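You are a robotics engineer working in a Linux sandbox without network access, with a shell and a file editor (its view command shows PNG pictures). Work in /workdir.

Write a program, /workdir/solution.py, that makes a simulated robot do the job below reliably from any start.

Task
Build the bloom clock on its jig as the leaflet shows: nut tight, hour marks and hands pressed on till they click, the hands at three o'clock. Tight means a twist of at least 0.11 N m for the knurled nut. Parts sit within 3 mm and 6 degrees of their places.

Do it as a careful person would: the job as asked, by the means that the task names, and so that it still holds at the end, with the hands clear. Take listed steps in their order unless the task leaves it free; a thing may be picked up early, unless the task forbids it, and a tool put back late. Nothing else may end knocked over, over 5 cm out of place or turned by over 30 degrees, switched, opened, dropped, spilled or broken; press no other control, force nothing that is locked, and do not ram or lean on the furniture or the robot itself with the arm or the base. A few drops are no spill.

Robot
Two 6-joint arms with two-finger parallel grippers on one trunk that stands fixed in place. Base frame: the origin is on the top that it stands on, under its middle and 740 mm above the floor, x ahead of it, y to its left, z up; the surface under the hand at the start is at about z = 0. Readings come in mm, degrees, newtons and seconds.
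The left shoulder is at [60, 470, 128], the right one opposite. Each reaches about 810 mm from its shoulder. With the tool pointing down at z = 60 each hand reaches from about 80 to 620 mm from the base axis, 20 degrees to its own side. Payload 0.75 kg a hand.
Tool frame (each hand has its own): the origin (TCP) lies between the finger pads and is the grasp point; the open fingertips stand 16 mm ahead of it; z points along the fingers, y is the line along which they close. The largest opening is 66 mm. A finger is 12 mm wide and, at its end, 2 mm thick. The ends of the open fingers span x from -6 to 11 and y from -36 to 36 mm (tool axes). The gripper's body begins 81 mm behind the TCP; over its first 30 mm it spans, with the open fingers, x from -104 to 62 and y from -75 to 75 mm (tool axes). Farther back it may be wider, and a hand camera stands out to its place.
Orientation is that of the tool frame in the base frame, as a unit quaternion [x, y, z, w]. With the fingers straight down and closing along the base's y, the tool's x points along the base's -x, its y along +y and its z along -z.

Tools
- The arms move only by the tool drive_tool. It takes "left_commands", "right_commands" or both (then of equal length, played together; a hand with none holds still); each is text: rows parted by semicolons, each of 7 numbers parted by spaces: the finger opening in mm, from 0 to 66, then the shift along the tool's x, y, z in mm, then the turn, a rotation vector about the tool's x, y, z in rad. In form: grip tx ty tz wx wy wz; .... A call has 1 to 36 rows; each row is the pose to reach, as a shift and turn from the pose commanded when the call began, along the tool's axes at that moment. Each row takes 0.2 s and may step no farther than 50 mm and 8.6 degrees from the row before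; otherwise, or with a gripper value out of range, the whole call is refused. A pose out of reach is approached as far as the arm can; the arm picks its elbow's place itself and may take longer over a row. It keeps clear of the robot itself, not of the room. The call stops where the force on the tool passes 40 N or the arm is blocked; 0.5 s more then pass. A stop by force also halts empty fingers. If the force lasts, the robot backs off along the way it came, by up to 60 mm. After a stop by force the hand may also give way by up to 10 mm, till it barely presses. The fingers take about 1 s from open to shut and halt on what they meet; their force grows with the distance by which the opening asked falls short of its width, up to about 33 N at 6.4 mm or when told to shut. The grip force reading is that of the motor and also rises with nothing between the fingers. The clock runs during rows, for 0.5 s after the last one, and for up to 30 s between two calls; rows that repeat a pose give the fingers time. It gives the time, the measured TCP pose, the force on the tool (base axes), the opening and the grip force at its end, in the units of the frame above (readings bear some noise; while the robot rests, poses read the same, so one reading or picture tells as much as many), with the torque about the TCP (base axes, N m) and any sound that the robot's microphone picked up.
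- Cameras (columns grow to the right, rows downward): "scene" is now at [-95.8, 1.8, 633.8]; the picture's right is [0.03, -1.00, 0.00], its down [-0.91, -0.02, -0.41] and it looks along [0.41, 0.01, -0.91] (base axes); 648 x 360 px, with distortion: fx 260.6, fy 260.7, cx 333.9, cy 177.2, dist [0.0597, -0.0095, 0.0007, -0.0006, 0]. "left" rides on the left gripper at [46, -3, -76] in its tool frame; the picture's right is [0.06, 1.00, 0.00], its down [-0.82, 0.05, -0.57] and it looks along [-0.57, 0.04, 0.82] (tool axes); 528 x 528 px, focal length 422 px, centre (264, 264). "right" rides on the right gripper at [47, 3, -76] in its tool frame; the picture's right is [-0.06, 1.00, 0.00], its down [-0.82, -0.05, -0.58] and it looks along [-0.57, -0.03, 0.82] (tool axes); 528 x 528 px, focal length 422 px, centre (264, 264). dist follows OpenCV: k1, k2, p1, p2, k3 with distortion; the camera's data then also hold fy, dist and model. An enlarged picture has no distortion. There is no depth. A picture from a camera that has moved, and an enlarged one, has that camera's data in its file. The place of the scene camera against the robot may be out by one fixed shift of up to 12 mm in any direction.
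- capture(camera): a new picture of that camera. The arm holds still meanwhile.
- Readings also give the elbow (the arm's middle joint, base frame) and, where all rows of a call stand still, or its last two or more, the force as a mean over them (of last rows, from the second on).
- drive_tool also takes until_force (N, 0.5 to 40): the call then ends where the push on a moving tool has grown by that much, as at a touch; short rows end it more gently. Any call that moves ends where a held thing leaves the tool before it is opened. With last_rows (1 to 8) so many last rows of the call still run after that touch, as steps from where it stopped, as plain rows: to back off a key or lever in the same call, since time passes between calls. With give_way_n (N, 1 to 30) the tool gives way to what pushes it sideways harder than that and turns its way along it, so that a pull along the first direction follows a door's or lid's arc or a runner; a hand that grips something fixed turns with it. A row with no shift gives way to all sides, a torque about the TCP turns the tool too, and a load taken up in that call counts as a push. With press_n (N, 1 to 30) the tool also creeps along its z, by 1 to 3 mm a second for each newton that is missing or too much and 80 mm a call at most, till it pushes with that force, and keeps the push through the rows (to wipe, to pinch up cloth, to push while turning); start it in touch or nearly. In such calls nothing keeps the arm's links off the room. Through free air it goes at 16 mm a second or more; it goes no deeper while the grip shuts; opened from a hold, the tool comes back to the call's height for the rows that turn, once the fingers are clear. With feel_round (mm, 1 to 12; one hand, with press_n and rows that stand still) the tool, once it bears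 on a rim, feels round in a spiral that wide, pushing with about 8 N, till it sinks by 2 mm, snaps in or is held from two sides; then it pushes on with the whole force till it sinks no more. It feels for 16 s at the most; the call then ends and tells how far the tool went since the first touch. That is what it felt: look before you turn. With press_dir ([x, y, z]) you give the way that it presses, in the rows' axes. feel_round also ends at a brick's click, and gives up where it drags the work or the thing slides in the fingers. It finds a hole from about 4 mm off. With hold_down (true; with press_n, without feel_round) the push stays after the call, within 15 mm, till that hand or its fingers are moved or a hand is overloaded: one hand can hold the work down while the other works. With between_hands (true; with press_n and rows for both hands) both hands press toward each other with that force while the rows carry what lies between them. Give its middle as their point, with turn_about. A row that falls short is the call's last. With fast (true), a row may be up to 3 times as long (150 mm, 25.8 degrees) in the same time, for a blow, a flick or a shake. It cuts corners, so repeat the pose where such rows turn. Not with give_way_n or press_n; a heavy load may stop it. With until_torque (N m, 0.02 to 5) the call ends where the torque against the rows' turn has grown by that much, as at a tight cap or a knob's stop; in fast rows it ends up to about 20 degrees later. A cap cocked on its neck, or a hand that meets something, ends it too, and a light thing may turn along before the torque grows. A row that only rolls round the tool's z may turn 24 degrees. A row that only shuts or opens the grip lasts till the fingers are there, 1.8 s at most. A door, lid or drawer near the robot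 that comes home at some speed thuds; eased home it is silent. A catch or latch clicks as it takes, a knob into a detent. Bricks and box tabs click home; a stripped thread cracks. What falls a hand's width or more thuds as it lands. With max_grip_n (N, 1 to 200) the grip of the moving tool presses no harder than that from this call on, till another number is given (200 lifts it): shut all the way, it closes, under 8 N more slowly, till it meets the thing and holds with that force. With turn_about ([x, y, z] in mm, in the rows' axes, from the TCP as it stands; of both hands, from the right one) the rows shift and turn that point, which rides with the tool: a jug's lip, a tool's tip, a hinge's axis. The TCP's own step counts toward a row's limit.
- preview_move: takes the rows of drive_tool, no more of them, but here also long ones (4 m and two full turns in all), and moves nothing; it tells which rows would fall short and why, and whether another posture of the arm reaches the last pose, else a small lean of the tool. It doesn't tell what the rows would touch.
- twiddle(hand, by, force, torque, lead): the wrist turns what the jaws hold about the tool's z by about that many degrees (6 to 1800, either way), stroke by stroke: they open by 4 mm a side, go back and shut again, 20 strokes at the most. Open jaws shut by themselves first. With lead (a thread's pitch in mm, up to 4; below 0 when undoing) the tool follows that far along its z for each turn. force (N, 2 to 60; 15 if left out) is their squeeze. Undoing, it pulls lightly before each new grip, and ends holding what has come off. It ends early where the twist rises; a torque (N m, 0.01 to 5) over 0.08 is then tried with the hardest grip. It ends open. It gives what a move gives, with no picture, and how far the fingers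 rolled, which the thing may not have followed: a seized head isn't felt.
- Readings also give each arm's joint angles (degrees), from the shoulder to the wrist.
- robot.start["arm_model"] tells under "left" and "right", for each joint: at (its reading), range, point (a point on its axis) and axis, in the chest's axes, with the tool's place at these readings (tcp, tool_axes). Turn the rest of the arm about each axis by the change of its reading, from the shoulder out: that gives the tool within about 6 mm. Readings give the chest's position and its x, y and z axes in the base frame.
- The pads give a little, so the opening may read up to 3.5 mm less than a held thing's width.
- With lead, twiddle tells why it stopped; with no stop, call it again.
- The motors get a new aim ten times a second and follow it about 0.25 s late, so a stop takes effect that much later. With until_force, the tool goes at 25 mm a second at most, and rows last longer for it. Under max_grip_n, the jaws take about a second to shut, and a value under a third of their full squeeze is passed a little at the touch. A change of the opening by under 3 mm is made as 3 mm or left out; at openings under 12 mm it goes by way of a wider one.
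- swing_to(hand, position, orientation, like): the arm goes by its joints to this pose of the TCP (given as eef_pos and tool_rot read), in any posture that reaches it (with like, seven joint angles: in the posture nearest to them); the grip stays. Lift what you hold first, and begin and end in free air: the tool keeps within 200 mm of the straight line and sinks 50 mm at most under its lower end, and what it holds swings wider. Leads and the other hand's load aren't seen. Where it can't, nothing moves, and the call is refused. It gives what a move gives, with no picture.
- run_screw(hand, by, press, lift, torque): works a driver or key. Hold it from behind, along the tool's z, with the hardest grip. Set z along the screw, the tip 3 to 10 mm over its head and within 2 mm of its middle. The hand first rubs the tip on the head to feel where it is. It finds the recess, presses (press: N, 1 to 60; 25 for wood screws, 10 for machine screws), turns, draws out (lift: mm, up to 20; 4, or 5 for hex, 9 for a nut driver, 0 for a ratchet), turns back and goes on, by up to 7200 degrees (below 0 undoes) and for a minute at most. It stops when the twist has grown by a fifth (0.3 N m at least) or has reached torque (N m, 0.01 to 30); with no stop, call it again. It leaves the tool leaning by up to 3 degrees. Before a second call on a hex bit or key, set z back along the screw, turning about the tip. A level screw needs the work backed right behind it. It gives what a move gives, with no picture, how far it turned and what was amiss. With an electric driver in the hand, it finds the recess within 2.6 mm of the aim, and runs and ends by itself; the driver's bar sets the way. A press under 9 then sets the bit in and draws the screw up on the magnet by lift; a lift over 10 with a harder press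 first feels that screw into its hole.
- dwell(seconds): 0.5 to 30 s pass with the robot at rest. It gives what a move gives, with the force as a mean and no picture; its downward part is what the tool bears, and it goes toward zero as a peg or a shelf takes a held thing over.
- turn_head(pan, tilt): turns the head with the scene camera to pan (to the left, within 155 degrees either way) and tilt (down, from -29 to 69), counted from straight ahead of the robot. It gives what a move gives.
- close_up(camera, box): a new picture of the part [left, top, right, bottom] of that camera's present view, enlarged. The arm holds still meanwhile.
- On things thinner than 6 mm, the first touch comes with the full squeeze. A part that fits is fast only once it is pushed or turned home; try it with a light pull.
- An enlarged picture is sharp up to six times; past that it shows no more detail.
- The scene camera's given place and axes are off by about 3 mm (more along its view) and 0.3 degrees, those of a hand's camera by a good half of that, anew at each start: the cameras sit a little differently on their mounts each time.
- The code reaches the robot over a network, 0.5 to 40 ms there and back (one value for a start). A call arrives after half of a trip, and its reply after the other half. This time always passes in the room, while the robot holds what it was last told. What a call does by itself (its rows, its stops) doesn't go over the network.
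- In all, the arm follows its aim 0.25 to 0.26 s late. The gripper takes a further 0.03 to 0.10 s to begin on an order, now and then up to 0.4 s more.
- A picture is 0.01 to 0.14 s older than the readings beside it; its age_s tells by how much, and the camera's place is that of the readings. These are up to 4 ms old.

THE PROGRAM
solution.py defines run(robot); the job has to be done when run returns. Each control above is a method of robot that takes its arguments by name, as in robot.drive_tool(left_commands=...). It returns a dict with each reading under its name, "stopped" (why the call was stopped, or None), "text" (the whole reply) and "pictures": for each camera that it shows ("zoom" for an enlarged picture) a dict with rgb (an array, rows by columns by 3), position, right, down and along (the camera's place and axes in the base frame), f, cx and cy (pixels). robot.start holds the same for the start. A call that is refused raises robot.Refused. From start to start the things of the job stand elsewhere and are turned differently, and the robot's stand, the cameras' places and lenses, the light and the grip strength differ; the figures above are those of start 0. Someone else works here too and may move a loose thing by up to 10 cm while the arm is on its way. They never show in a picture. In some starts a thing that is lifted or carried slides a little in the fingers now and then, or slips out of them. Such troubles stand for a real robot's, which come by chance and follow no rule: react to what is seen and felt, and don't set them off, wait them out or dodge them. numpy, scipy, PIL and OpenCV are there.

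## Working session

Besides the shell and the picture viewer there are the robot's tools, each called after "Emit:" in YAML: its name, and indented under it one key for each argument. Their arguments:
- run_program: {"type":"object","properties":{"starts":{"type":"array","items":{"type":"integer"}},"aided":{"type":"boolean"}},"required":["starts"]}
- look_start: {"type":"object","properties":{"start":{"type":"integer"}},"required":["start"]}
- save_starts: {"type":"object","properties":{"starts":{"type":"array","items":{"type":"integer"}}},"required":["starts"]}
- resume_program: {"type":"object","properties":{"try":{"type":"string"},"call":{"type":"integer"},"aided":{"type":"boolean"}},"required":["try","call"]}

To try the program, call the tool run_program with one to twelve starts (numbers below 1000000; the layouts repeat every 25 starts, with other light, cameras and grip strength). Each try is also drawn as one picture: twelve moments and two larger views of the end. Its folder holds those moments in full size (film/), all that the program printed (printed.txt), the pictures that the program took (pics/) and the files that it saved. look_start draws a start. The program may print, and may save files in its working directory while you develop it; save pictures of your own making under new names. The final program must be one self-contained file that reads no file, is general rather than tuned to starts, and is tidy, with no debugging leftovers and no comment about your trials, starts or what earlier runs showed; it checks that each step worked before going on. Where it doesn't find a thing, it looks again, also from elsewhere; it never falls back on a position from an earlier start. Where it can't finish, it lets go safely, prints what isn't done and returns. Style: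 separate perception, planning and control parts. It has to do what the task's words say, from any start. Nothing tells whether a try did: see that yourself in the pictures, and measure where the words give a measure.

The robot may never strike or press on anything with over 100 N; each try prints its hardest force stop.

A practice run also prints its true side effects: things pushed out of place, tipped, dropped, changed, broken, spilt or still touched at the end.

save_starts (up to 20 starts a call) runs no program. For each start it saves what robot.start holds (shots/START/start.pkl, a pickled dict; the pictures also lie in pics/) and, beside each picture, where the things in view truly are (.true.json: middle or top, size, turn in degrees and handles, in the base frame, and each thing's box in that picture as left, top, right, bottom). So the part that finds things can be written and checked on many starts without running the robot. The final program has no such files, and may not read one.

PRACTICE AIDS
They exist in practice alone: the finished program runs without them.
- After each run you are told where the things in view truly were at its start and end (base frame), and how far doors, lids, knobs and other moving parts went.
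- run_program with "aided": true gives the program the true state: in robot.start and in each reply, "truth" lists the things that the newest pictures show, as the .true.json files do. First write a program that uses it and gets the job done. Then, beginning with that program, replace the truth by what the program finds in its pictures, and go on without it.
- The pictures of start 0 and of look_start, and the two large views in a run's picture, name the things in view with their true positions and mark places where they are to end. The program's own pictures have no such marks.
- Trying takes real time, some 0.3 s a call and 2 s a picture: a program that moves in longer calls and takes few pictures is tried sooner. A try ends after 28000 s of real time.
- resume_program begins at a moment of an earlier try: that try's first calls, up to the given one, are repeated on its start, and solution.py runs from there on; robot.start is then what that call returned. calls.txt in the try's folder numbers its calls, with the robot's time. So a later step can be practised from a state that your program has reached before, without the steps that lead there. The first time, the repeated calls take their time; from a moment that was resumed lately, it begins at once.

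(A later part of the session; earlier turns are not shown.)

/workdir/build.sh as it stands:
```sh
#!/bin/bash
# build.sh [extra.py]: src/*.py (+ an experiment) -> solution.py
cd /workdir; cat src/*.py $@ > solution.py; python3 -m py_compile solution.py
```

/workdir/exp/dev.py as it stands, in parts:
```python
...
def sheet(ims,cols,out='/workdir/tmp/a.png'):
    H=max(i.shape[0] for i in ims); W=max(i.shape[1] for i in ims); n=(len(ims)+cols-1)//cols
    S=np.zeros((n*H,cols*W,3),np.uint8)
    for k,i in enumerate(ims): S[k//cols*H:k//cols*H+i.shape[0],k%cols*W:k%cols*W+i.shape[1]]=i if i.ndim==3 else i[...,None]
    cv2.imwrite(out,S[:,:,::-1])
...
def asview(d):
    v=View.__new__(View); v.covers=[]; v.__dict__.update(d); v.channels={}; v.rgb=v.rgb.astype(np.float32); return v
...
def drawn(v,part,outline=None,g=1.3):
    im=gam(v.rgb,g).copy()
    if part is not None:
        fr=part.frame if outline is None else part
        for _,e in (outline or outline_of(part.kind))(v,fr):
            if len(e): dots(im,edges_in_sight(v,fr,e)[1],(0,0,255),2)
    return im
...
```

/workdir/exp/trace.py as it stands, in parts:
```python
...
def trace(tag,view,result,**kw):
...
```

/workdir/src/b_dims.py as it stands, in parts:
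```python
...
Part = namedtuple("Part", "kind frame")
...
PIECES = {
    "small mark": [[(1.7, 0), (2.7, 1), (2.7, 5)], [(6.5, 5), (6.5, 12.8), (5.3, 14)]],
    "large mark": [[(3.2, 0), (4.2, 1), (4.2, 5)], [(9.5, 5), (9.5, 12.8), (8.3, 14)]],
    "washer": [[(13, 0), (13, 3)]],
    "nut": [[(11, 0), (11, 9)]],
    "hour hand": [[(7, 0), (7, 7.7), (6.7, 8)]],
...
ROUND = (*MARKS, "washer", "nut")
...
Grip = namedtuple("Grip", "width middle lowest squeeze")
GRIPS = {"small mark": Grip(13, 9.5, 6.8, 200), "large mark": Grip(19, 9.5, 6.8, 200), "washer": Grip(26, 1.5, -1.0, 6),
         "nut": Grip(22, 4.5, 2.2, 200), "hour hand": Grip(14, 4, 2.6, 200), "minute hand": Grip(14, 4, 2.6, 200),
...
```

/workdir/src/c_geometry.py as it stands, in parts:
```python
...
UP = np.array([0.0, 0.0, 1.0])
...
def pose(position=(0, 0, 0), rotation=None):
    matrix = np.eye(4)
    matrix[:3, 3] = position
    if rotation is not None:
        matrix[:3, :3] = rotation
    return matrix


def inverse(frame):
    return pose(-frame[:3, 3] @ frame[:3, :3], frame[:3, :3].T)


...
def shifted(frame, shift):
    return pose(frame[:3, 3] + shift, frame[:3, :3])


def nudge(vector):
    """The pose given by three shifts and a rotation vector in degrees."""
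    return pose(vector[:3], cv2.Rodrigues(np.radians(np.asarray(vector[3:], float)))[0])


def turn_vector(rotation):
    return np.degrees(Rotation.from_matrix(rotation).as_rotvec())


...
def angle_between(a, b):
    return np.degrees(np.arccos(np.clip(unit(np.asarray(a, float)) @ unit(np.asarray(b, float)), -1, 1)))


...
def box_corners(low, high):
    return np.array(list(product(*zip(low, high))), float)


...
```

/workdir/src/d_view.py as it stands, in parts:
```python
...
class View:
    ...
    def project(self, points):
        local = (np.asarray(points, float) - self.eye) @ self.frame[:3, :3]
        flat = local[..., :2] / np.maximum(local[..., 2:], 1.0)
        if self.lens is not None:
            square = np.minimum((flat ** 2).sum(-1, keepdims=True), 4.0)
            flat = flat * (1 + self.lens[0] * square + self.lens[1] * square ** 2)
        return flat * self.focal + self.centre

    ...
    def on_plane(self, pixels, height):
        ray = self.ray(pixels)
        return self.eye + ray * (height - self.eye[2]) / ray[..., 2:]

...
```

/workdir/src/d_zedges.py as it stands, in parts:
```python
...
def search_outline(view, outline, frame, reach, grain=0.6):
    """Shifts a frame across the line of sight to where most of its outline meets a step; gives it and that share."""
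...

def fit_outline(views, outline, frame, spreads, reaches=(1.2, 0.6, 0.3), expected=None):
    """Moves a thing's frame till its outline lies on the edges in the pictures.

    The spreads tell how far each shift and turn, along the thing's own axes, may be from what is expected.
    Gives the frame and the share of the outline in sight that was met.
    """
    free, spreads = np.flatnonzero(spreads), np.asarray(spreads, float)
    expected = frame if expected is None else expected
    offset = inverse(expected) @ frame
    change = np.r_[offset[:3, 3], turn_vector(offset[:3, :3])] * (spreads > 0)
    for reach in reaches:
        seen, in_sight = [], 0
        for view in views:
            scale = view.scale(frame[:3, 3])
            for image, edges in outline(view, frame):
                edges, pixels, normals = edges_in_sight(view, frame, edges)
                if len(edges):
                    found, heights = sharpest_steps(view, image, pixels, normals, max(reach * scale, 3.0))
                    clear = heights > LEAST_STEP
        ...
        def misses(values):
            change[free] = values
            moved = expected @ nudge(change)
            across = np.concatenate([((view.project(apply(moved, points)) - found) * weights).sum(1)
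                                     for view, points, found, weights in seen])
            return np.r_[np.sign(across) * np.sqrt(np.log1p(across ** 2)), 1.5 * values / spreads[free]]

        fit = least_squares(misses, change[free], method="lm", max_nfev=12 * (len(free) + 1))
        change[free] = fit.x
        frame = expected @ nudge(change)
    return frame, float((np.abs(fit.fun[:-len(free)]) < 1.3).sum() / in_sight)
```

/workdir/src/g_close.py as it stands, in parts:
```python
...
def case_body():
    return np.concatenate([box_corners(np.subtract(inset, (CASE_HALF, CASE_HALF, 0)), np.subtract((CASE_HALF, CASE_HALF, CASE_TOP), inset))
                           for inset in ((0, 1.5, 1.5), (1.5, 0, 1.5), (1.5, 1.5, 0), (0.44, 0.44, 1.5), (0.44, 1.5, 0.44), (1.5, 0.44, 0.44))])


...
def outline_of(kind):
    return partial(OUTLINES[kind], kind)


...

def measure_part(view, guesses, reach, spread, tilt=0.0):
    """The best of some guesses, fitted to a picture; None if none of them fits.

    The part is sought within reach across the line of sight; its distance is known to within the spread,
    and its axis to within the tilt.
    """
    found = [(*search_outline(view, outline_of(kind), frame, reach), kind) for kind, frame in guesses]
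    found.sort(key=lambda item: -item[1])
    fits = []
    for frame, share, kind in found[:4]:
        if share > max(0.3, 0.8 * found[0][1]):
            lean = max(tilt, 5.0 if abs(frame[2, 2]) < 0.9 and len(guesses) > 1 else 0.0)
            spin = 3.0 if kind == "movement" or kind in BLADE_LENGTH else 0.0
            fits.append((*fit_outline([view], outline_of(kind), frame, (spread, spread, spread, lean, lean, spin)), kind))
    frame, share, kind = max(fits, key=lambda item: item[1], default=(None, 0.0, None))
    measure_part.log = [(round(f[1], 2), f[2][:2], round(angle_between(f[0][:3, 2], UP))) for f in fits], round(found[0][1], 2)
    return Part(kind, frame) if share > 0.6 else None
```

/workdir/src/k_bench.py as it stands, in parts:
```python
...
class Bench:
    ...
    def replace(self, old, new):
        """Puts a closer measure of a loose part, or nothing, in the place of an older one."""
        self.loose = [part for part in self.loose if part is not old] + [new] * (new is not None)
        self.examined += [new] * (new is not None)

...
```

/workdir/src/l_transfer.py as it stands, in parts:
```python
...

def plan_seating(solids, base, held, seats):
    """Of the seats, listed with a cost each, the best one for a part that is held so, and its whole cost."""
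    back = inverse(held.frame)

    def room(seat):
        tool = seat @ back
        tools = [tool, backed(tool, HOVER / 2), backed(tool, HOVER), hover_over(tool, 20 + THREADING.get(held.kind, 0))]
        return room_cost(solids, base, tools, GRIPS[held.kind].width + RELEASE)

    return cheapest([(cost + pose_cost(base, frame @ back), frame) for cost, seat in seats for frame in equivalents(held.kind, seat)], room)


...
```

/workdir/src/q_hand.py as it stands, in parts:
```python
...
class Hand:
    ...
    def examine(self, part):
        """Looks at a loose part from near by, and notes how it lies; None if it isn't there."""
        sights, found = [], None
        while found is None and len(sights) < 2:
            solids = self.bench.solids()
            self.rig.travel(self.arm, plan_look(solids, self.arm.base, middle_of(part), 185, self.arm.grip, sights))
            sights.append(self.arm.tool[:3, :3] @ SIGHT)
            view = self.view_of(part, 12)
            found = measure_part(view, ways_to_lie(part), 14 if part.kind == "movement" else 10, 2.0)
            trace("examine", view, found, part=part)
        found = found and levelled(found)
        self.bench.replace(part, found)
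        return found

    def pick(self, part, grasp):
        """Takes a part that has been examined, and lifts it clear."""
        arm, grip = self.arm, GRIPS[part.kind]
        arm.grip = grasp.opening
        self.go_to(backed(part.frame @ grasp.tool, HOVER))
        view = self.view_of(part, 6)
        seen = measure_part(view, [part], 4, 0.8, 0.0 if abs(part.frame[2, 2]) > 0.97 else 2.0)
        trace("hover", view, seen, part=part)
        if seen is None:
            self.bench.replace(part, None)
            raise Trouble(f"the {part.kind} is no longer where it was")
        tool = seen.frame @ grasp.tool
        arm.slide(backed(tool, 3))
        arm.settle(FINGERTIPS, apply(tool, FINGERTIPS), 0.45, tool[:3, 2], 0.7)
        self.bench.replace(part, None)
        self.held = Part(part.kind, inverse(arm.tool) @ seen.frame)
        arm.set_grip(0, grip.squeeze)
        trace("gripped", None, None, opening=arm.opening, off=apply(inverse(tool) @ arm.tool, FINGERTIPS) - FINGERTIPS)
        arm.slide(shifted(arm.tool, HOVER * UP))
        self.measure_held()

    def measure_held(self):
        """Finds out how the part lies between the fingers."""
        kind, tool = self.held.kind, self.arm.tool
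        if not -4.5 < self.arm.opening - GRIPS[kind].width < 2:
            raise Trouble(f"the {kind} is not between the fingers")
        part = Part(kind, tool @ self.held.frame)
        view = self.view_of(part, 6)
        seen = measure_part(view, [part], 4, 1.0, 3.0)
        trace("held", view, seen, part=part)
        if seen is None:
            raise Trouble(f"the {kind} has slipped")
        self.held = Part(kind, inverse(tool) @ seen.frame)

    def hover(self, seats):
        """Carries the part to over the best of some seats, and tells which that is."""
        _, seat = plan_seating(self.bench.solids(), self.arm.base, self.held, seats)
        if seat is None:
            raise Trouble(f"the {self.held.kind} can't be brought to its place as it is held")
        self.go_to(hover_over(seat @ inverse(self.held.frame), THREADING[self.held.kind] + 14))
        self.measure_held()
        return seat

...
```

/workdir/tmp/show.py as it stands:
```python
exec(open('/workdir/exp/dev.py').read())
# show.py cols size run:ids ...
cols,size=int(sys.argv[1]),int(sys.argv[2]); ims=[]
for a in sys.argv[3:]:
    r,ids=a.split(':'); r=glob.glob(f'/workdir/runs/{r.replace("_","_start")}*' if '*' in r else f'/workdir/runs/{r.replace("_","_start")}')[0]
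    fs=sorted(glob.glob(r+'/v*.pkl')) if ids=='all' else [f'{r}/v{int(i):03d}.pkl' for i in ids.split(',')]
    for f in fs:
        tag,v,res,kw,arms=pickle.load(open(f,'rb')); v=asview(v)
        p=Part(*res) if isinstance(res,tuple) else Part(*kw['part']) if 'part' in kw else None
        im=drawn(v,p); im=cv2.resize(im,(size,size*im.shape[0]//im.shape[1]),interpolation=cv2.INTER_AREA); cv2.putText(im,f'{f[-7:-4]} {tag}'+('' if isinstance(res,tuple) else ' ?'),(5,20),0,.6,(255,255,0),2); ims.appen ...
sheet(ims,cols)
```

Emit:
run_program:
  starts: [0,4,7]

```text
start 0: the program ran to its end; ended at 151 s after 135 calls; force stops 0; side effects: none; picture: runs/021_start0/film.png
truly, at the start (base frame, mm): clock movement middle [197.0, -165.0, 25.0], turned 7.0 degrees; rubber washer middle [353.0, -357.0, 23.0], turned -90.0 degrees; painted clock face middle [250.0, 177.0, 48.0], turned -124.0 degrees; knurled nut middle [252.0, -284.0, 5.0], turned -14.0 degrees; large hour mark middle [427.0, -141.0, 7.0], turned -92.0 degrees; small hour mark middle [233.0, -239.0, 7.0], turned -153.0 degrees; large hour mark middle [454.0, -228.0, 7.0], turned -1.0 degrees; small hour mark middle [317.0, -283.0, 14.0], turned -90.0 degrees; small hour mark middle [269.0, -338.0, 7.0], turned -66.0 degrees; large hour mark middle [494.0, -352.0, 7.0], turned 22.0 degrees; small hour mark middle [272.0, -184.0, 7.0], turned 124.0 degrees; small hour mark middle [353.0, -247.0, 14.0], turned -90.0 degrees; large hour mark middle [389.0, -319.0, 14.0], turned -90.0 degrees; small hour mark middle [353.0, -283.0, 14.0], turned -90.0 degrees; small hour mark middle [466.0, -282.0, 7.0], turned -144.0 degrees; hour hand middle [148.0, -296.0, 4.0], turned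 35.0 degrees
truly, at the end (base frame, mm): clock movement middle [307.0, -60.0, 65.0], turned 0.0 degrees; rubber washer middle [353.0, -357.0, 23.0], turned -90.0 degrees; painted clock face middle [250.0, 177.0, 48.0], turned -124.0 degrees; knurled nut middle [252.0, -284.0, 5.0], turned -14.0 degrees; large hour mark middle [427.0, -141.0, 7.0], turned -92.0 degrees; small hour mark middle [233.0, -239.0, 7.0], turned -153.0 degrees; large hour mark middle [454.0, -228.0, 7.0], turned -1.0 degrees; small hour mark middle [317.0, -283.0, 14.0], turned -90.0 degrees; large hour mark middle [494.0, -352.0, 7.0], turned 22.0 degrees; small hour mark middle [272.0, -184.0, 7.0], turned 124.0 degrees; small hour mark middle [353.0, -247.0, 14.0], turned -90.0 degrees; large hour mark middle [389.0, -319.0, 14.0], turned -90.0 degrees; small hour mark middle [353.0, -283.0, 14.0], turned -90.0 degrees; hour hand middle [148.0, -296.0, 4.0], turned 35.0 degrees; minute hand middle [218.0, -434.0, 4.0], turned -146.0 degrees; pin holder middle [353.0, -283.0, 13.0], turned -90.0 degrees
EXC

start 4: the program ran to its end; ended at 160 s after 138 calls; force stops 0; side effects: none; picture: runs/021_start4/film.png
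truly, at the start (base frame, mm): clock movement middle [434.0, -3.0, 25.0], turned -58.0 degrees; rubber washer middle [392.0, -377.0, 23.0], turned -99.0 degrees; painted clock face middle [362.0, 171.0, 48.0], turned -94.0 degrees; knurled nut middle [188.0, -179.0, 5.0], turned -18.0 degrees; large hour mark middle [417.0, -175.0, 7.0], turned -107.0 degrees; small hour mark middle [233.0, -129.0, 7.0], turned -157.0 degrees; small hour mark middle [313.0, -171.0, 6.0], turned 9.0 degrees; large hour mark middle [444.0, -274.0, 14.0], turned -99.0 degrees; small hour mark middle [273.0, -236.0, 7.0], turned 1.0 degrees; small hour mark middle [362.0, -334.0, 14.0], turned -99.0 degrees; large hour mark middle [438.0, -309.0, 14.0], turned -99.0 degrees; small hour mark middle [186.0, -116.0, 7.0], turned 118.0 degrees; small hour mark middle [408.0, -268.0, 14.0], turned -99.0 degrees; large hour mark middle [433.0, -345.0, 14.0], turned -99.0 degrees; small hour mark middle [301.0, -294.0, 7.0], turned -27.0 degrees; small hour mark middle [185.0, -218.0, 7.0], turned 64.0 degrees
truly, at the end (base frame, mm): clock movement middle [307.0, -61.0, 65.0], turned -90.0 degrees; rubber washer middle [392.0, -377.0, 23.0], turned -99.0 degrees; painted clock face middle [362.0, 171.0, 48.0], turned -94.0 degrees; knurled nut middle [188.0, -179.0, 5.0], turned -18.0 degrees; large hour mark middle [417.0, -175.0, 7.0], turned -107.0 degrees; small hour mark middle [233.0, -129.0, 7.0], turned -157.0 degrees; small hour mark middle [313.0, -171.0, 6.0], turned 9.0 degrees; large hour mark middle [444.0, -274.0, 14.0], turned -99.0 degrees; small hour mark middle [273.0, -236.0, 7.0], turned 1.0 degrees; small hour mark middle [362.0, -334.0, 14.0], turned -99.0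 degrees; large hour mark middle [438.0, -309.0, 14.0], turned -99.0 degrees; small hour mark middle [186.0, -116.0, 7.0], turned 118.0 degrees; small hour mark middle [408.0, -268.0, 14.0], turned -99.0 degrees; large hour mark middle [433.0, -345.0, 14.0], turned -99.0 degrees; small hour mark middle [301.0, -294.0, 7.0], turned -27.0 degrees; small hour mark middle [185.0, -218.0, 7.0], turned 64.0 degrees
EXC

start 7: the program ran to its end; ended at 163 s after 135 calls; force stops 0; side effects: none; picture: runs/021_start7/film.png
truly, at the start (base frame, mm): clock movement middle [488.0, -173.0, 25.0], turned -78.0 degrees; rubber washer middle [403.0, -407.0, 23.0], turned -90.0 degrees; painted clock face middle [346.0, 81.0, 48.0], turned -92.0 degrees; knurled nut middle [175.0, -279.0, 5.0], turned -37.0 degrees; large hour mark middle [506.0, -285.0, 7.0], turned -97.0 degrees; small hour mark middle [367.0, -261.0, 14.0], turned -90.0 degrees; small hour mark middle [296.0, -239.0, 7.0], turned 34.0 degrees; large hour mark middle [272.0, -196.0, 7.0], turned 148.0 degrees; small hour mark middle [318.0, -275.0, 7.0], turned -171.0 degrees; small hour mark middle [200.0, -427.0, 7.0], turned -81.0 degrees; large hour mark middle [468.0, -319.0, 8.0], turned 40.0 degrees; small hour mark middle [336.0, -213.0, 7.0], turned 109.0 degrees; small hour mark middle [403.0, -297.0, 14.0], turned -90.0 degrees; large hour mark middle [496.0, -359.0, 7.0], turned -16.0 degrees; small hour mark middle [251.0, -283.0, 7.0], turned 45.0 degrees; small hour mark middle [403.0, -369.0, 14.0], turned -90.0 degrees
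truly, at the end (base frame, mm): clock movement middle [357.0, -110.0, 65.0], turned -90.0 degrees; rubber washer middle [403.0, -407.0, 23.0], turned -90.0 degrees; painted clock face middle [346.0, 81.0, 48.0], turned -92.0 degrees; knurled nut middle [175.0, -279.0, 5.0], turned -37.0 degrees; large hour mark middle [506.0, -285.0, 7.0], turned -97.0 degrees; small hour mark middle [367.0, -261.0, 14.0], turned -90.0 degrees; small hour mark middle [296.0, -239.0, 7.0], turned 34.0 degrees; large hour mark middle [272.0, -196.0, 7.0], turned 148.0 degrees; small hour mark middle [318.0, -275.0, 7.0], turned -171.0 degrees; small hour mark middle [200.0, -427.0, 7.0], turned -81.0 degrees; large hour mark middle [468.0, -319.0, 8.0], turned 40.0 degrees; small hour mark middle [336.0, -213.0, 7.0], turned 109.0 degrees; small hour mark middle [403.0, -297.0, 14.0], turned -90.0 degrees; large hour mark middle [496.0, -359.0, 7.0], turned -16.0 degrees; small hour mark middle [251.0, -283.0, 7.0], turned 45.0 degrees; small hour mark middle [403.0, -369.0, 14.0], turned -90.0 degrees
EXC
```

```bash
cd /workdir; for s in 0 4 7; do echo "--- $s"; grep -v '^ *\(File\|~\|\^\)' runs/021_start$s/trace.txt | cut -c1-200; done; python3 - <<'EOF'
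exec(open('/workdir/exp/dev.py').read())
for s in range(20):
    T={}
    for f in glob.glob(f'shots/{s}/pics/*.true.json'):
        d=json.load(open(f)); d=d if isinstance(d,list) else d.get('things',d)
        for t in d: T.setdefault(t['name'],t)
    f=T.get('painted clock face'); w=T.get('rubber washer')
    print(s,f and (f['centre'][:2],f['yaw']), w and (w['centre'][:2],w['yaw']))
EOF
```

```text
--- 0
== checkpoint setup call 77 t=107.7
  0 t=111 jig d=[-0.3   0.37  0.  ] share=0.84
  1 t=119 examine movement [ 200.1  -162.64   -0.56] tilt 0.0 ([(0.87, 'mo', 0), (0.88, 'mo', 0), (0.87, 'mo', 0), (0.88, 'mo', 0)], 0.92) d=[-1.62  2.09 -0.56] [0.   0.   2.47]
  2 t=121 hover movement [ 199.77 -163.21   -0.53] tilt 0.0 ([(0.65, 'mo', 0)], 0.94) d=[-0.33 -0.57  0.03] [0.   0.   0.03]
  3 t=125 settle ok=1.0 secs=2.3 miss=[-0.2   0.2  -0.31]
  4 t=126 gripped opening=6.2 off=[-0.07 -0.18 -0.42]
  5 t=129 held movement [ 199.67 -162.8    26.31] tilt 0.5 ([(0.89, 'mo', 1)], 0.85) d=[ 0.14 -0.4   0.03] [-0.35  0.14  0.04]
  6 t=133 held movement [318.99 -40.68  63.97] tilt 1.6 ([(0.78, 'mo', 2)], 0.69) d=[0.13 1.04 0.36] [ 1.57 -0.3  -0.02]
  7 t=136 settle ok=1.0 secs=1.1 miss=[-0.34 -0.03 -1.78]
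  8 t=138 sunk h=0.19 off=[-0.08 -0.35  0.19]
  9 t=142 left movement [308.97 -57.    38.63] tilt 0.0 ([(0.74, 'mo', 0)], 0.9) d=[-0.31 -0.16 -1.38] [ 0.    0.   -0.01]
== checkpoint movement call 116 t=142.9
 10 t=151 examine washer [ 359.26 -354.24   19.73] tilt 0.0 ([(0.98, 'wa', 0)], 1.0) d=[ 1.64 -0.02 -1.27] [0. 0. 0.]
Traceback (most recent call last):
AttributeError: 'NoneType' object has no attribute 'opening'
--- 4
== checkpoint setup call 79 t=112.5
  0 t=116 jig d=[-0.02  0.33  0.1 ] share=0.85
  1 t=124 examine movement [437.54  -2.66  -0.81] tilt 0.0 ([(0.88, 'mo', 0), (0.88, 'mo', 0), (0.88, 'mo', 0), (0.88, 'mo', 0)], 0.63) d=[ 9.55  7.09 -0.81] [0.   0.   1.73]
  2 t=126 hover movement [437.37  -3.07  -0.9 ] tilt 0.0 ([(0.75, 'mo', 0)], 0.85) d=[-0.17 -0.41 -0.09] [ 0.    0.   -0.05]
  3 t=132 settle ok=1.0 secs=3.4 miss=[0.03 0.15 0.5 ]
  4 t=133 gripped opening=6.4 off=[ 0.24 -0.63  0.4 ]
  5 t=135 held movement [438.35  -3.73  25.38] tilt 0.8 ([(0.7, 'mo', 1)], 0.61) d=[ 0.2  -0.14  0.41] [-0.23  0.11  0.07]
  6 t=139 held movement [326.58 -50.36  60.35] tilt 0.8 ([(0.65, 'mo', 1)], 0.48) d=[-0.01 -0.08 -2.51] [-0.4   0.46  1.47]
  7 t=145 settle ok=1.0 secs=3.4 miss=[-0.25 -0.46 -4.04]
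  8 t=147 sunk h=-0.15 off=[-0.3  -1.13 -0.15]
  9 t=151 left movement [310.6  -58.79  39.3 ] tilt 0.0 ([(0.72, 'mo', 0)], 0.74) d=[ 0.37 -0.2  -0.8 ] [0.   0.   0.17]
== checkpoint movement call 120 t=152.0
 10 t=160 examine washer [ 392.9  -376.66   19.19] tilt 0.0 ([(0.98, 'wa', 0)], 1.0) d=[ 0.77  0.09 -1.81] [0. 0. 0.]
Traceback (most recent call last):
AttributeError: 'NoneType' object has no attribute 'opening'
--- 7
== checkpoint setup call 75 t=115.4
  0 t=118 jig d=[0.04 0.05 0.12] share=0.85
  1 t=125 examine movement [ 488.11 -173.03   -1.46] tilt 0.0 ([(0.74, 'mo', 0), (0.72, 'mo', 0), (0.73, 'mo', 0), (0.73, 'mo', 0)], 0.91) d=[-3.26  0.41 -1.46] [0.   0.   1.44]
  2 t=128 hover movement [ 487.41 -173.43   -0.63] tilt 0.0 ([(0.76, 'mo', 0)], 0.94) d=[-0.71 -0.4   0.82] [ 0.    0.   -0.02]
  3 t=139 settle ok=1.0 secs=8.9 miss=[-0.06 -0.08 -0.79]
  4 t=140 gripped opening=6.2 off=[-0.3   0.13 -0.73]
  5 t=142 held movement [ 487.   -173.53   24.35] tilt 0.6 ([(0.82, 'mo', 1)], 0.79) d=[-0.16 -0.32  0.07] [-0.32  0.4   0.08]
  6 t=146 held movement [ 373.16 -102.68   63.11] tilt 0.0 ([(0.89, 'mo', 0)], 0.87) d=[-0.05  0.04  0.  ] [0.1  0.02 0.01]
  7 t=149 settle ok=1.0 secs=1.2 miss=[-0.2   0.08 -0.02]
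  8 t=151 sunk h=-0.63 off=[-0.16 -0.94 -0.63]
  9 t=155 left movement [ 356.72 -111.06   39.12] tilt 0.0 ([(0.76, 'mo', 0)], 0.84) d=[-0.19 -0.27 -1.  ] [ 0.    0.   -0.04]
== checkpoint movement call 118 t=155.7
 10 t=163 examine washer [ 401.89 -407.51   18.92] tilt 0.0 ([(0.94, 'wa', 0)], 1.0) d=[ 0.48  0.55 -2.08] [0. 0. 0.]
Traceback (most recent call last):
AttributeError: 'NoneType' object has no attribute 'opening'
0 ([250.0, 177.0], -124.0) ([353.0, -357.0], -90.0)
1 ([205.0, 142.0], -56.0) ([353.0, -357.0], -90.0)
2 ([304.0, 209.0], -69.0) ([353.0, -357.0], -90.0)
3 ([311.0, 137.0], -78.0) ([403.0, -357.0], -90.0)
4 ([362.0, 171.0], -94.0) ([392.0, -377.0], -99.0)
5 ([336.0, 132.0], -79.0) ([353.0, -357.0], -90.0)
6 ([403.0, 158.0], -77.0) ([403.0, -407.0], -90.0)
7 ([346.0, 81.0], -92.0) ([403.0, -407.0], -90.0)
8 ([267.0, 205.0], -125.0) ([353.0, -357.0], -90.0)
9 ([315.0, 171.0], -77.0) ([353.0, -357.0], -90.0)
10 ([298.0, 102.0], -93.0) ([403.0, -407.0], -90.0)
11 ([347.0, 73.0], -56.0) ([403.0, -407.0], -90.0)
12 ([342.0, 206.0], -110.0) ([399.0, -366.0], -91.0)
13 ([371.0, 110.0], -67.0) ([377.0, -395.0], -101.0)
14 ([314.0, 135.0], -55.0) ([403.0, -357.0], -90.0)
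15 ([370.0, 182.0], -119.0) ([353.0, -357.0], -90.0)
16 ([278.0, 109.0], -62.0) ([357.0, -359.0], -91.0)
17 ([210.0, 151.0], -62.0) ([353.0, -357.0], -90.0)
18 ([272.0, 141.0], -95.0) ([403.0, -357.0], -90.0)
19 ([224.0, 201.0], -112.0) ([353.0, -357.0], -90.0)
```

```bash
cd /workdir; python3 - <<'EOF'
def sub(f,a,b,n=1):
    s=open(f).read(); assert a in s,(f,a); open(f,'w').write(s.replace(a,b) if n==0 else s.replace(a,b,n))
sub('src/d_zedges.py','''    The spreads tell how far each shift and turn, along the thing's own axes, may be from what is expected.
    Gives the frame and the share of the outline in sight that was met.
    """
    free, spreads = np.flatnonzero(spreads), np.asarray(spreads, float)
    expected = frame if expected is None else expected
    offset = inverse(expected) @ frame
    change = np.r_[offset[:3, 3], turn_vector(offset[:3, :3])] * (spreads > 0)
''','''    The spreads tell how far it may shift along each axis of the base frame, and turn about each of its own.
    Gives the frame and the share of the outline in sight that was met.
    """
    free, spreads = np.flatnonzero(spreads), np.asarray(spreads, float)
    expected, change = frame, np.zeros(6)

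    def changed(values):
        change[free] = values
        return pose(expected[:3, 3] + change[:3], expected[:3, :3] @ nudge(change)[:3, :3])

''')
sub('src/d_zedges.py','reaches=(1.2, 0.6, 0.3), expected=None','reaches=(1.2, 0.6, 0.3)')
sub('src/d_zedges.py','''            change[free] = values
            moved = expected @ nudge(change)
''','''            moved = changed(values)
''')
sub('src/d_zedges.py','''        change[free] = fit.x
        frame = expected @ nudge(change)
''','''        frame = changed(fit.x)
''')
s=open('src/g_close.py').read(); a=s.index('def measure_part')
s=s[:a]+'''def measure_part(view, guesses, reach, tilt=0.0, held=False):
    """The best of some guesses, fitted to a picture; None if none of them fits.

    The part is sought within reach across the line of sight, and its axis within the tilt.
    Unless it is held, it keeps the height that was guessed.
    """
    found = [(*search_outline(view, outline_of(guess.kind), guess.frame, reach), guess) for guess in guesses]
    found.sort(key=lambda item: -item[1])
    fits = []
    for frame, share, (kind, guess) in found[:4]:
        if share > max(0.3, 0.8 * found[0][1]):
            if not held:
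                frame = pose(view.on_plane(view.project(frame[:3, 3]), guess[2, 3]), frame[:3, :3])
            lean = max(tilt, 5.0 if abs(frame[2, 2]) < 0.9 and len(guesses) > 1 else 0.0)
            spin = 0.0 if kind in ROUND else 3.0
            fits.append((*fit_outline([view], outline_of(kind), frame, (2, 2, 2 * held, lean, lean, spin)), kind))
    frame, share, kind = max(fits, key=lambda item: item[1], default=(None, 0.0, None))
    measure_part.log = [(round(f[1], 2), f[2][:2], round(angle_between(f[0][:3, 2], UP))) for f in fits], round(found[0][1], 2)
    return Part(kind, frame) if share > 0.6 else None
'''
open('src/g_close.py','w').write(s)
sub('src/q_hand.py','14 if part.kind == "movement" else 10, 2.0)','16 if part.kind == "movement" else 10)')
sub('src/q_hand.py','[part], 4, 0.8, 0.0 if','[part], 4, 0.0 if')
sub('src/q_hand.py','measure_part(view, [part], 4, 1.0, 3.0)','measure_part(view, [part], 5, 3.0, held=True)')
sub('src/b_dims.py','Grip(26, 1.5, -1.0, 6)','Grip(26, 1.5, 0.7, 6)')
sub('exp/e12.py',',4,.7)',',4)',0)
EOF
python3 - <<'EOF'
exec(open('/workdir/exp/dev.py').read())
for s in (0,):
    for f in glob.glob(f'shots/{s}/pics/*scene*.true.json'):
        d=json.load(open(f)); d=d if isinstance(d,list) else d.get('things',d)
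        for t in d: print(t['name'],t['size'],t['foot_top_z'])
V=[];F=[]
for r in ('021_start0','021_start4','021_start7'):
    tag,v,res,kw,arms=pickle.load(open(f'runs/{r}/v010.pkl','rb')); v=asview(v); V.append(v); F.append(measure_part(v,[Part(*kw['part'])],10).frame); print(measure_part.log)
sheet([drawn(v,Part('washer',f)) for v,f in zip(V,F)],3)
EOF
```

```text
clock movement [56.0, 56.0, 50.0] [0.0, 50.0]
rubber washer [26.0, 26.0, 3.0] [21.0, 24.0]
painted clock face [180.0, 180.0, 6.0] [45.0, 51.0]
knurled nut [22.0, 22.0, 9.0] [0.0, 9.0]
large hour mark [19.0, 19.0, 14.0] [0.0, 14.0]
small hour mark [13.0, 13.0, 14.0] [0.0, 14.0]
large hour mark [19.0, 19.0, 14.0] [0.0, 14.0]
small hour mark [13.0, 13.0, 14.0] [7.0, 21.0]
small hour mark [13.0, 13.0, 14.0] [0.0, 14.0]
large hour mark [19.0, 19.0, 14.0] [0.0, 14.0]
small hour mark [13.0, 13.0, 14.0] [0.0, 14.0]
small hour mark [13.0, 13.0, 14.0] [7.0, 21.0]
large hour mark [19.0, 19.0, 14.0] [7.0, 21.0]
small hour mark [13.0, 13.0, 14.0] [7.0, 21.0]
small hour mark [13.0, 13.0, 14.0] [0.0, 14.0]
hour hand [54.0, 14.0, 8.0] [0.0, 8.0]
([(0.66, 'wa', 0)], 1.0)Traceback (most recent call last):
  File "<stdin>", line 8, in <module>
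AttributeError: 'NoneType' object has no attribute 'frame'
```

View /workdir/tmp/a.png

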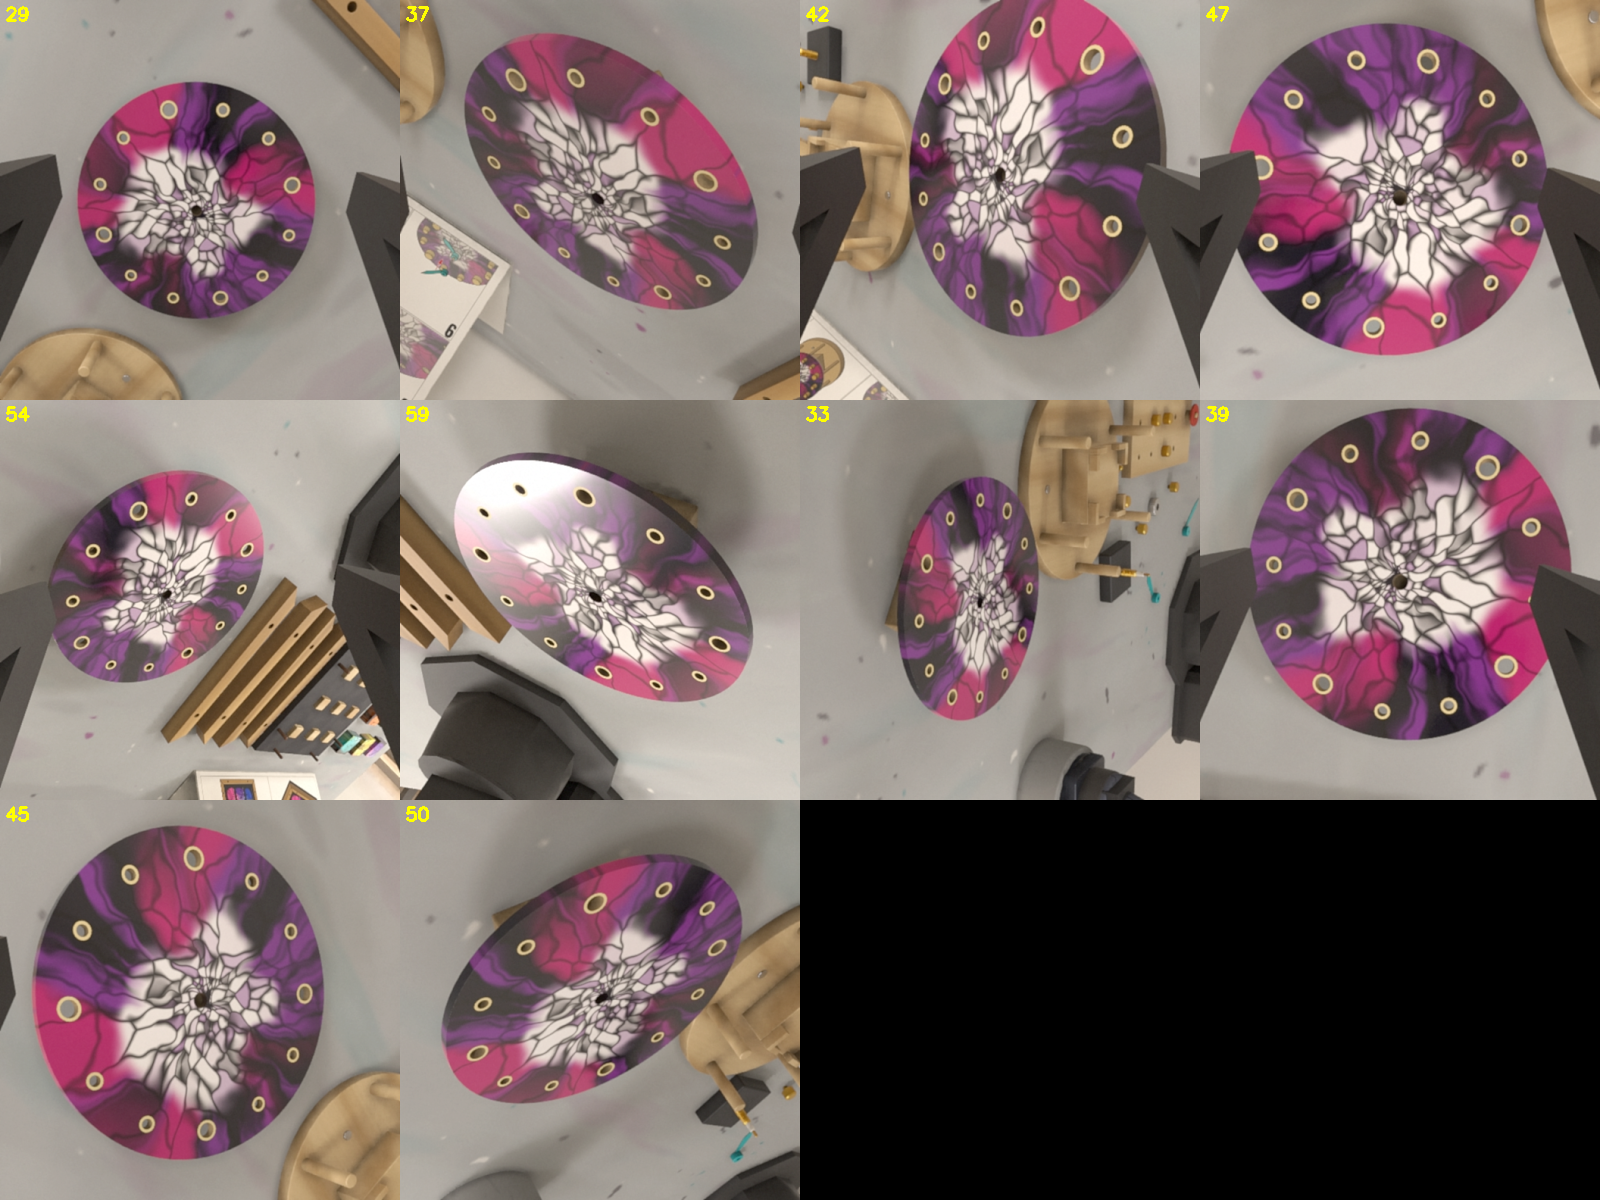

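```bash
cd /workdir; python3 - <<'EOF'
def sub(f,a,b,n=1):
    s=open(f).read(); assert a in s,(f,a); open(f,'w').write(s.replace(a,b) if n==0 else s.replace(a,b,n))
sub('src/d_zedges.py','''    return frame, float((np.abs(fit.fun[:-len(free)]) < 1.3).sum() / in_sight)''','''    return frame, float((np.abs(fit.fun[:-len(free)]) < 1.6).sum() / in_sight)''')
EOF
cat > tmp/dims.py <<'EOF'
exec(open('/workdir/exp/dev.py').read())
def load(r,i):
    tag,v,res,kw,arms=pickle.load(open(f'runs/{r}/v{i:03d}.pkl','rb')); return asview(v),Part(*res) if res else None,Part(*kw['part'])
def refit(v,p,z,free=False):
    fr=pose(v.on_plane(v.project(p.frame[:3,3]),z),p.frame[:3,:3])
    return fit_outline([v],outline_of(p.kind),fr,(2,2,3*free,0,0,0 if p.kind in ROUND else 2))
EOF
python3 - <<'EOF'
exec(open('/workdir/tmp/dims.py').read())
W=[load(f'021_start{s}',10) for s in (0,4,7)]
for R,b in ((13,0),(13,.3),(13,.5),(12.9,0),(12.9,.3)):
    PIECES['washer']=[[(R-b,0),(R,b),(R,3-b),(R-b,3)]]
    print(R,b,[(round(refit(v,p,21)[1],2),refit(v,p,21,1)[0][2,3].round(2)) for v,p,_ in W])
M=[load(f'021_start{s}',i)+(z,) for s in (0,4,7) for i,z in ((1,0),(2,0),(9,40))]
def cb(h,r):
    k=r*(1-.7071); return lambda:np.concatenate([box_corners(np.subtract(i,(h,h,0)),np.subtract((h,h,16),i)) for i in ((0,r,r),(r,0,r),(r,r,0),(k,k,r),(k,r,k),(r,k,k))])
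for h,r in ((28,1.5),(28,2),(27.85,1.5),(27.85,2),(28,2.5)):
    case_body=cb(h,r); print(h,r,np.array([refit(v,p,z)[1] for v,p,_,z in M]),np.array([refit(v,p,z,1)[0][2,3]-z for v,p,_,z in M]))
EOF
```

```text
13 0 [(0.79, np.float64(19.7)), (0.65, np.float64(19.18)), (0.65, np.float64(18.9))]
13 0.3 [(1.0, np.float64(21.21)), (1.0, np.float64(20.68)), (1.0, np.float64(20.31))]
13 0.5 [(1.0, np.float64(22.15)), (1.0, np.float64(21.6)), (1.0, np.float64(21.15))]
12.9 0 [(1.0, np.float64(20.94)), (1.0, np.float64(20.37)), (1.0, np.float64(20.16))]
12.9 0.3 [(0.91, np.float64(22.48)), (1.0, np.float64(21.88)), (1.0, np.float64(21.58))]
28 1.5 [0.98 0.94 0.79 0.96 0.76 0.82 0.82 1.   0.86] [-0.57 -0.53 -1.42 -0.86 -0.9  -0.75 -1.45 -0.61 -0.89]
28 2 [0.98 0.82 0.86 0.97 0.96 0.9  0.9  0.98 0.89] [ 0.41 -0.09 -0.84 -0.14 -0.34 -0.18 -0.39 -0.03 -0.42]
27.85 1.5 [0.97 0.86 0.87 0.96 0.89 0.9  0.89 0.99 0.92] [ 0.15  0.1  -0.78 -0.13 -0.46 -0.37 -0.77 -0.02 -0.29]
27.85 2 [0.95 0.82 0.88 0.96 0.95 0.87 0.89 0.96 0.9 ] [ 1.12  0.52 -0.19  0.59  0.12  0.25  0.25  0.5   0.16]
28 2.5 [0.87 0.8  0.87 0.94 0.94 0.87 0.86 0.95 0.88] [ 1.45  0.34 -0.26  0.51  0.17  0.36  0.57  0.69 -0.04]
```

```bash
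cd /workdir; python3 - <<'EOF'
def sub(f,a,b,n=1):
    s=open(f).read(); assert a in s,(f,a); open(f,'w').write(s.replace(a,b) if n==0 else s.replace(a,b,n))
sub('src/b_dims.py','"washer": [[(13, 0), (13, 3)]]','"washer": [[(12.7, 0), (13, 0.3), (13, 2.7), (12.7, 3)]]')
sub('src/g_close.py','((0, 1.5, 1.5), (1.5, 0, 1.5), (1.5, 1.5, 0), (0.44, 0.44, 1.5), (0.44, 1.5, 0.44), (1.5, 0.44, 0.44))','((0, 2, 2), (2, 0, 2), (2, 2, 0), (0.6, 0.6, 2), (0.6, 2, 0.6), (2, 0.6, 0.6))')
EOF
./build.sh exp/trace.py exp/e12.py; cat runs/021_start0/calls.txt | sed -n '114,118p'
```

```text
114 141.8 s drive_tool
115 141.8 s close_up
116 142.9 s dwell
117 147.1 s drive_tool
118 147.1 s capture
```

Emit:
resume_program:
  try: "021_start0"
  call: 116

```text
start 0: the program ran to its end; ended at 161 s after 27 calls; force stops 0; side effects: ck washer is still touched; picture: runs/022_start0/film.png
truly, at the start (base frame, mm): clock movement middle [197.0, -165.0, 25.0], turned 7.0 degrees; rubber washer middle [353.0, -357.0, 23.0], turned -90.0 degrees; painted clock face middle [250.0, 177.0, 48.0], turned -124.0 degrees; knurled nut middle [252.0, -284.0, 5.0], turned -14.0 degrees; large hour mark middle [427.0, -141.0, 7.0], turned -92.0 degrees; small hour mark middle [233.0, -239.0, 7.0], turned -153.0 degrees; large hour mark middle [454.0, -228.0, 7.0], turned -1.0 degrees; small hour mark middle [317.0, -283.0, 14.0], turned -90.0 degrees; small hour mark middle [269.0, -338.0, 7.0], turned -66.0 degrees; large hour mark middle [494.0, -352.0, 7.0], turned 22.0 degrees; small hour mark middle [272.0, -184.0, 7.0], turned 124.0 degrees; small hour mark middle [353.0, -247.0, 14.0], turned -90.0 degrees; large hour mark middle [389.0, -319.0, 14.0], turned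 -90.0 degrees; small hour mark middle [353.0, -283.0, 14.0], turned -90.0 degrees; small hour mark middle [466.0, -282.0, 7.0], turned -144.0 degrees; hour hand middle [148.0, -296.0, 4.0], turned 35.0 degrees
truly, at the end (base frame, mm): clock movement middle [307.0, -60.0, 65.0], turned 0.0 degrees; rubber washer middle [352.0, -357.0, 49.0], turned -90.0 degrees; painted clock face middle [250.0, 177.0, 48.0], turned -124.0 degrees; knurled nut middle [252.0, -284.0, 5.0], turned -14.0 degrees; large hour mark middle [427.0, -141.0, 7.0], turned -92.0 degrees; small hour mark middle [233.0, -239.0, 7.0], turned -153.0 degrees; large hour mark middle [454.0, -228.0, 7.0], turned -1.0 degrees; small hour mark middle [317.0, -283.0, 14.0], turned -90.0 degrees; large hour mark middle [494.0, -352.0, 7.0], turned 22.0 degrees; small hour mark middle [272.0, -184.0, 7.0], turned 124.0 degrees; small hour mark middle [353.0, -247.0, 14.0], turned -90.0 degrees; large hour mark middle [389.0, -319.0, 14.0], turned -90.0 degrees; small hour mark middle [353.0, -283.0, 14.0], turned -90.0 degrees; small hour mark middle [466.0, -282.0, 7.0], turned -144.0 degrees; hour hand middle [148.0, -296.0, 4.0], turned 35.0 degrees; minute hand middle [218.0, -434.0, 4.0], turned -146.0 degrees
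resumed /workdir/ckpt/021_start0_116_142.9.pkl 142.9
EXC
```

```bash
cd /workdir; cat > tr.sh <<'EOF'
#!/bin/bash
# tr.sh run [from]: the traces of a run
for d in /workdir/runs/$1*; do echo "--- $d"; grep -v '^ *\(File\|~\|\^\)' $d/trace.txt | tail -n ${2:-1000} | cut -c1-190; done
EOF
chmod +x tr.sh; ./tr.sh 022; tail -4 runs/022_start0/drive.txt; python3 tmp/show.py 3 500 022_0:all
```

```text
--- /workdir/runs/022_start0
 10 t=151 examine washer [ 358.79 -353.89   21.  ] tilt 0.0 ([(1.0, 'wa', 0)], 1.0) d=[1.2  0.32 0.  ] [0. 0. 0.]
 11 t=153 hover washer [ 358.24 -354.01   21.  ] tilt 0.0 ([(1.0, 'wa', 0)], 1.0) d=[-0.55 -0.11  0.  ] [0. 0. 0.]
 12 t=157 settle ok=1.0 secs=2.3 miss=[ 0.07 -0.3  -0.31]
 13 t=159 gripped opening=25.0 off=[-0.14  0.04 -0.39]
 14 t=161 held washer [ 357.59 -354.28   48.26] tilt 0.7 ([(1.0, 'wa', 1)], 1.0) d=[-0.38  0.22  0.46] [ 0.06  0.62 -0.  ]
Traceback (most recent call last):
<run_path>.Trouble: the washer can't be brought to its place as it is held
156.1 r n=3 [ 361.91 -352.6    37.89] q=[ 21.7   5.3 121.4  -0.2  53.    6.8] F=[-1.1 -1.4 -2.2] op=38.2 gf=0.2  
157.2 r n=3 [ 361.61 -352.8    37.98] q=[ 21.6   5.3 121.3  -0.2  53.2   6.8] F=[-3.1 -1.8 -2.5] op=38.2 gf=0.1  
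159.1 r n=2 [ 361.79 -352.99   38.07] q=[ 21.7   5.3 121.3  -0.3  53.2   6.8] F=[-0.6 -0.7 -0.2] op=25.0 gf=5.7  
161.2 r n=8 [ 361.37 -353.24   64.77] q=[ 21.7   2.3 119.1  -0.3  58.5   6.7] F=[-0.5  1.4 -2.2] op=25.0 gf=5.6  
```

View /workdir/tmp/a.png

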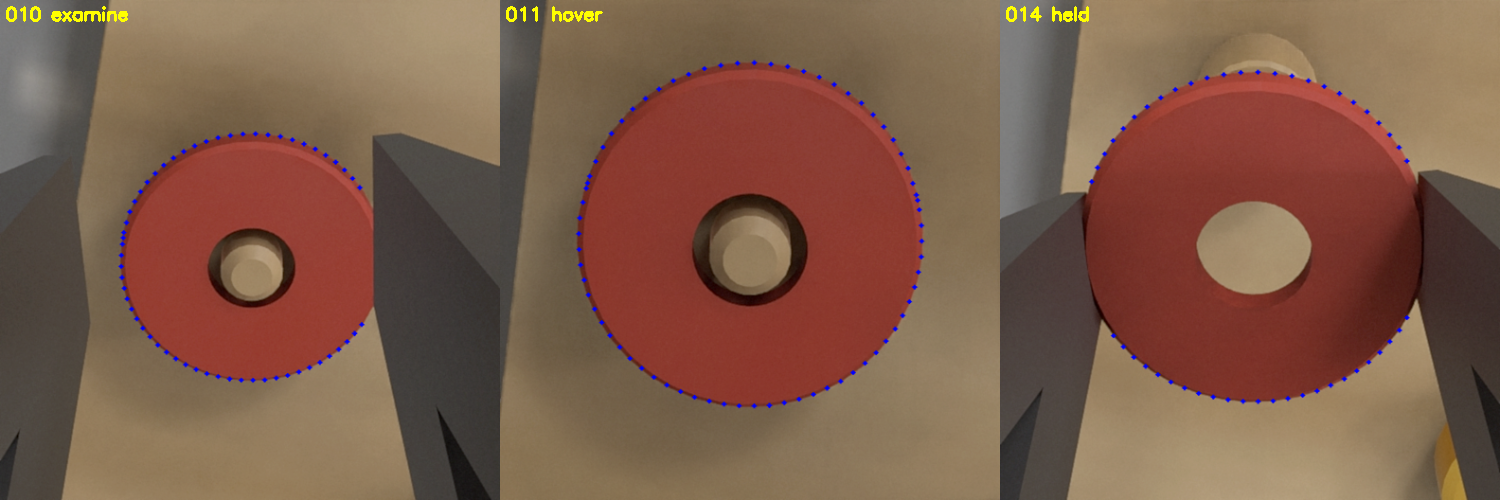

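```bash
cd /workdir; cat > sub.py <<'EOF'
def sub(f,a,b,n=1):
    f=f if '/' in f else 'src/'+f+'.py'
    s=open(f).read(); assert a in s,(f,a); open(f,'w').write(s.replace(a,b) if n==0 else s.replace(a,b,n))
def between(f,a,b,new):
    f=f if '/' in f else 'src/'+f+'.py'
    s=open(f).read(); i=s.index(a); j=s.index(b,i) if b else len(s); open(f,'w').write(s[:i]+new+s[j:])
EOF
python3 - <<'EOF'
from sub import *
sub('l_transfer','def plan_seating(solids, base, held, seats):','def plan_seating(solids, base, held, seats, slack=0.0):')
sub('l_transfer','''        tool = seat @ back
''','''        tool = shifted(seat @ back, slack * UP)
''')
sub('q_hand','self.held, seats)\n','self.held, seats, 2.5)\n')
sub('q_hand','''        sights, found = [], None
''','''        sights, found = [], None
        self.arm.grip = 50.0
''')
EOF
./build.sh exp/trace.py exp/e12.py
```

```text
(no output)
```

Emit:
resume_program:
  try: "021_start0"
  call: 116

```text
start 0: the program ran to its end; ended at 193 s after 41 calls; force stops 0; side effects: none; picture: runs/023_start0/film.png
truly, at the start (base frame, mm): clock movement middle [197.0, -165.0, 25.0], turned 7.0 degrees; rubber washer middle [353.0, -357.0, 23.0], turned -90.0 degrees; painted clock face middle [250.0, 177.0, 48.0], turned -124.0 degrees; knurled nut middle [252.0, -284.0, 5.0], turned -14.0 degrees; large hour mark middle [427.0, -141.0, 7.0], turned -92.0 degrees; small hour mark middle [233.0, -239.0, 7.0], turned -153.0 degrees; large hour mark middle [454.0, -228.0, 7.0], turned -1.0 degrees; small hour mark middle [317.0, -283.0, 14.0], turned -90.0 degrees; small hour mark middle [269.0, -338.0, 7.0], turned -66.0 degrees; large hour mark middle [494.0, -352.0, 7.0], turned 22.0 degrees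; small hour mark middle [272.0, -184.0, 7.0], turned 124.0 degrees; small hour mark middle [353.0, -247.0, 14.0], turned -90.0 degrees; large hour mark middle [389.0, -319.0, 14.0], turned -90.0 degrees; small hour mark middle [353.0, -283.0, 14.0], turned -90.0 degrees; small hour mark middle [466.0, -282.0, 7.0], turned -144.0 degrees; hour hand middle [148.0, -296.0, 4.0], turned 35.0 degrees
truly, at the end (base frame, mm): clock movement middle [307.0, -61.0, 65.0], turned 0.0 degrees; painted clock face middle [250.0, 177.0, 48.0], turned -124.0 degrees; knurled nut middle [252.0, -284.0, 5.0], turned -14.0 degrees; large hour mark middle [427.0, -141.0, 7.0], turned -92.0 degrees; small hour mark middle [233.0, -239.0, 7.0], turned -153.0 degrees; large hour mark middle [454.0, -228.0, 7.0], turned -1.0 degrees; large hour mark middle [494.0, -352.0, 7.0], turned 22.0 degrees; large hour mark middle [389.0, -319.0, 14.0], turned -90.0 degrees; hour hand middle [148.0, -296.0, 4.0], turned 35.0 degrees; minute hand middle [218.0, -434.0, 4.0], turned -146.0 degrees; face rest middle [250.0, 177.0, 23.0], turned -124.0 degrees; oak frame strip middle [312.0, 359.0, 11.0], turned 180.0 degrees; oak frame strip middle [308.0, 411.0, 11.0], turned -1.0 degrees; oak frame strip middle [312.0, 463.0, 11.0], turned -179.0 degrees; oak frame strip middle [308.0, 515.0, 11.0], turned 0.0 degrees; pin holder middle [353.0, -283.0, 13.0], turned -90.0 degrees
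resumed /workdir/ckpt/021_start0_116_142.9.pkl 142.9
EXC
```

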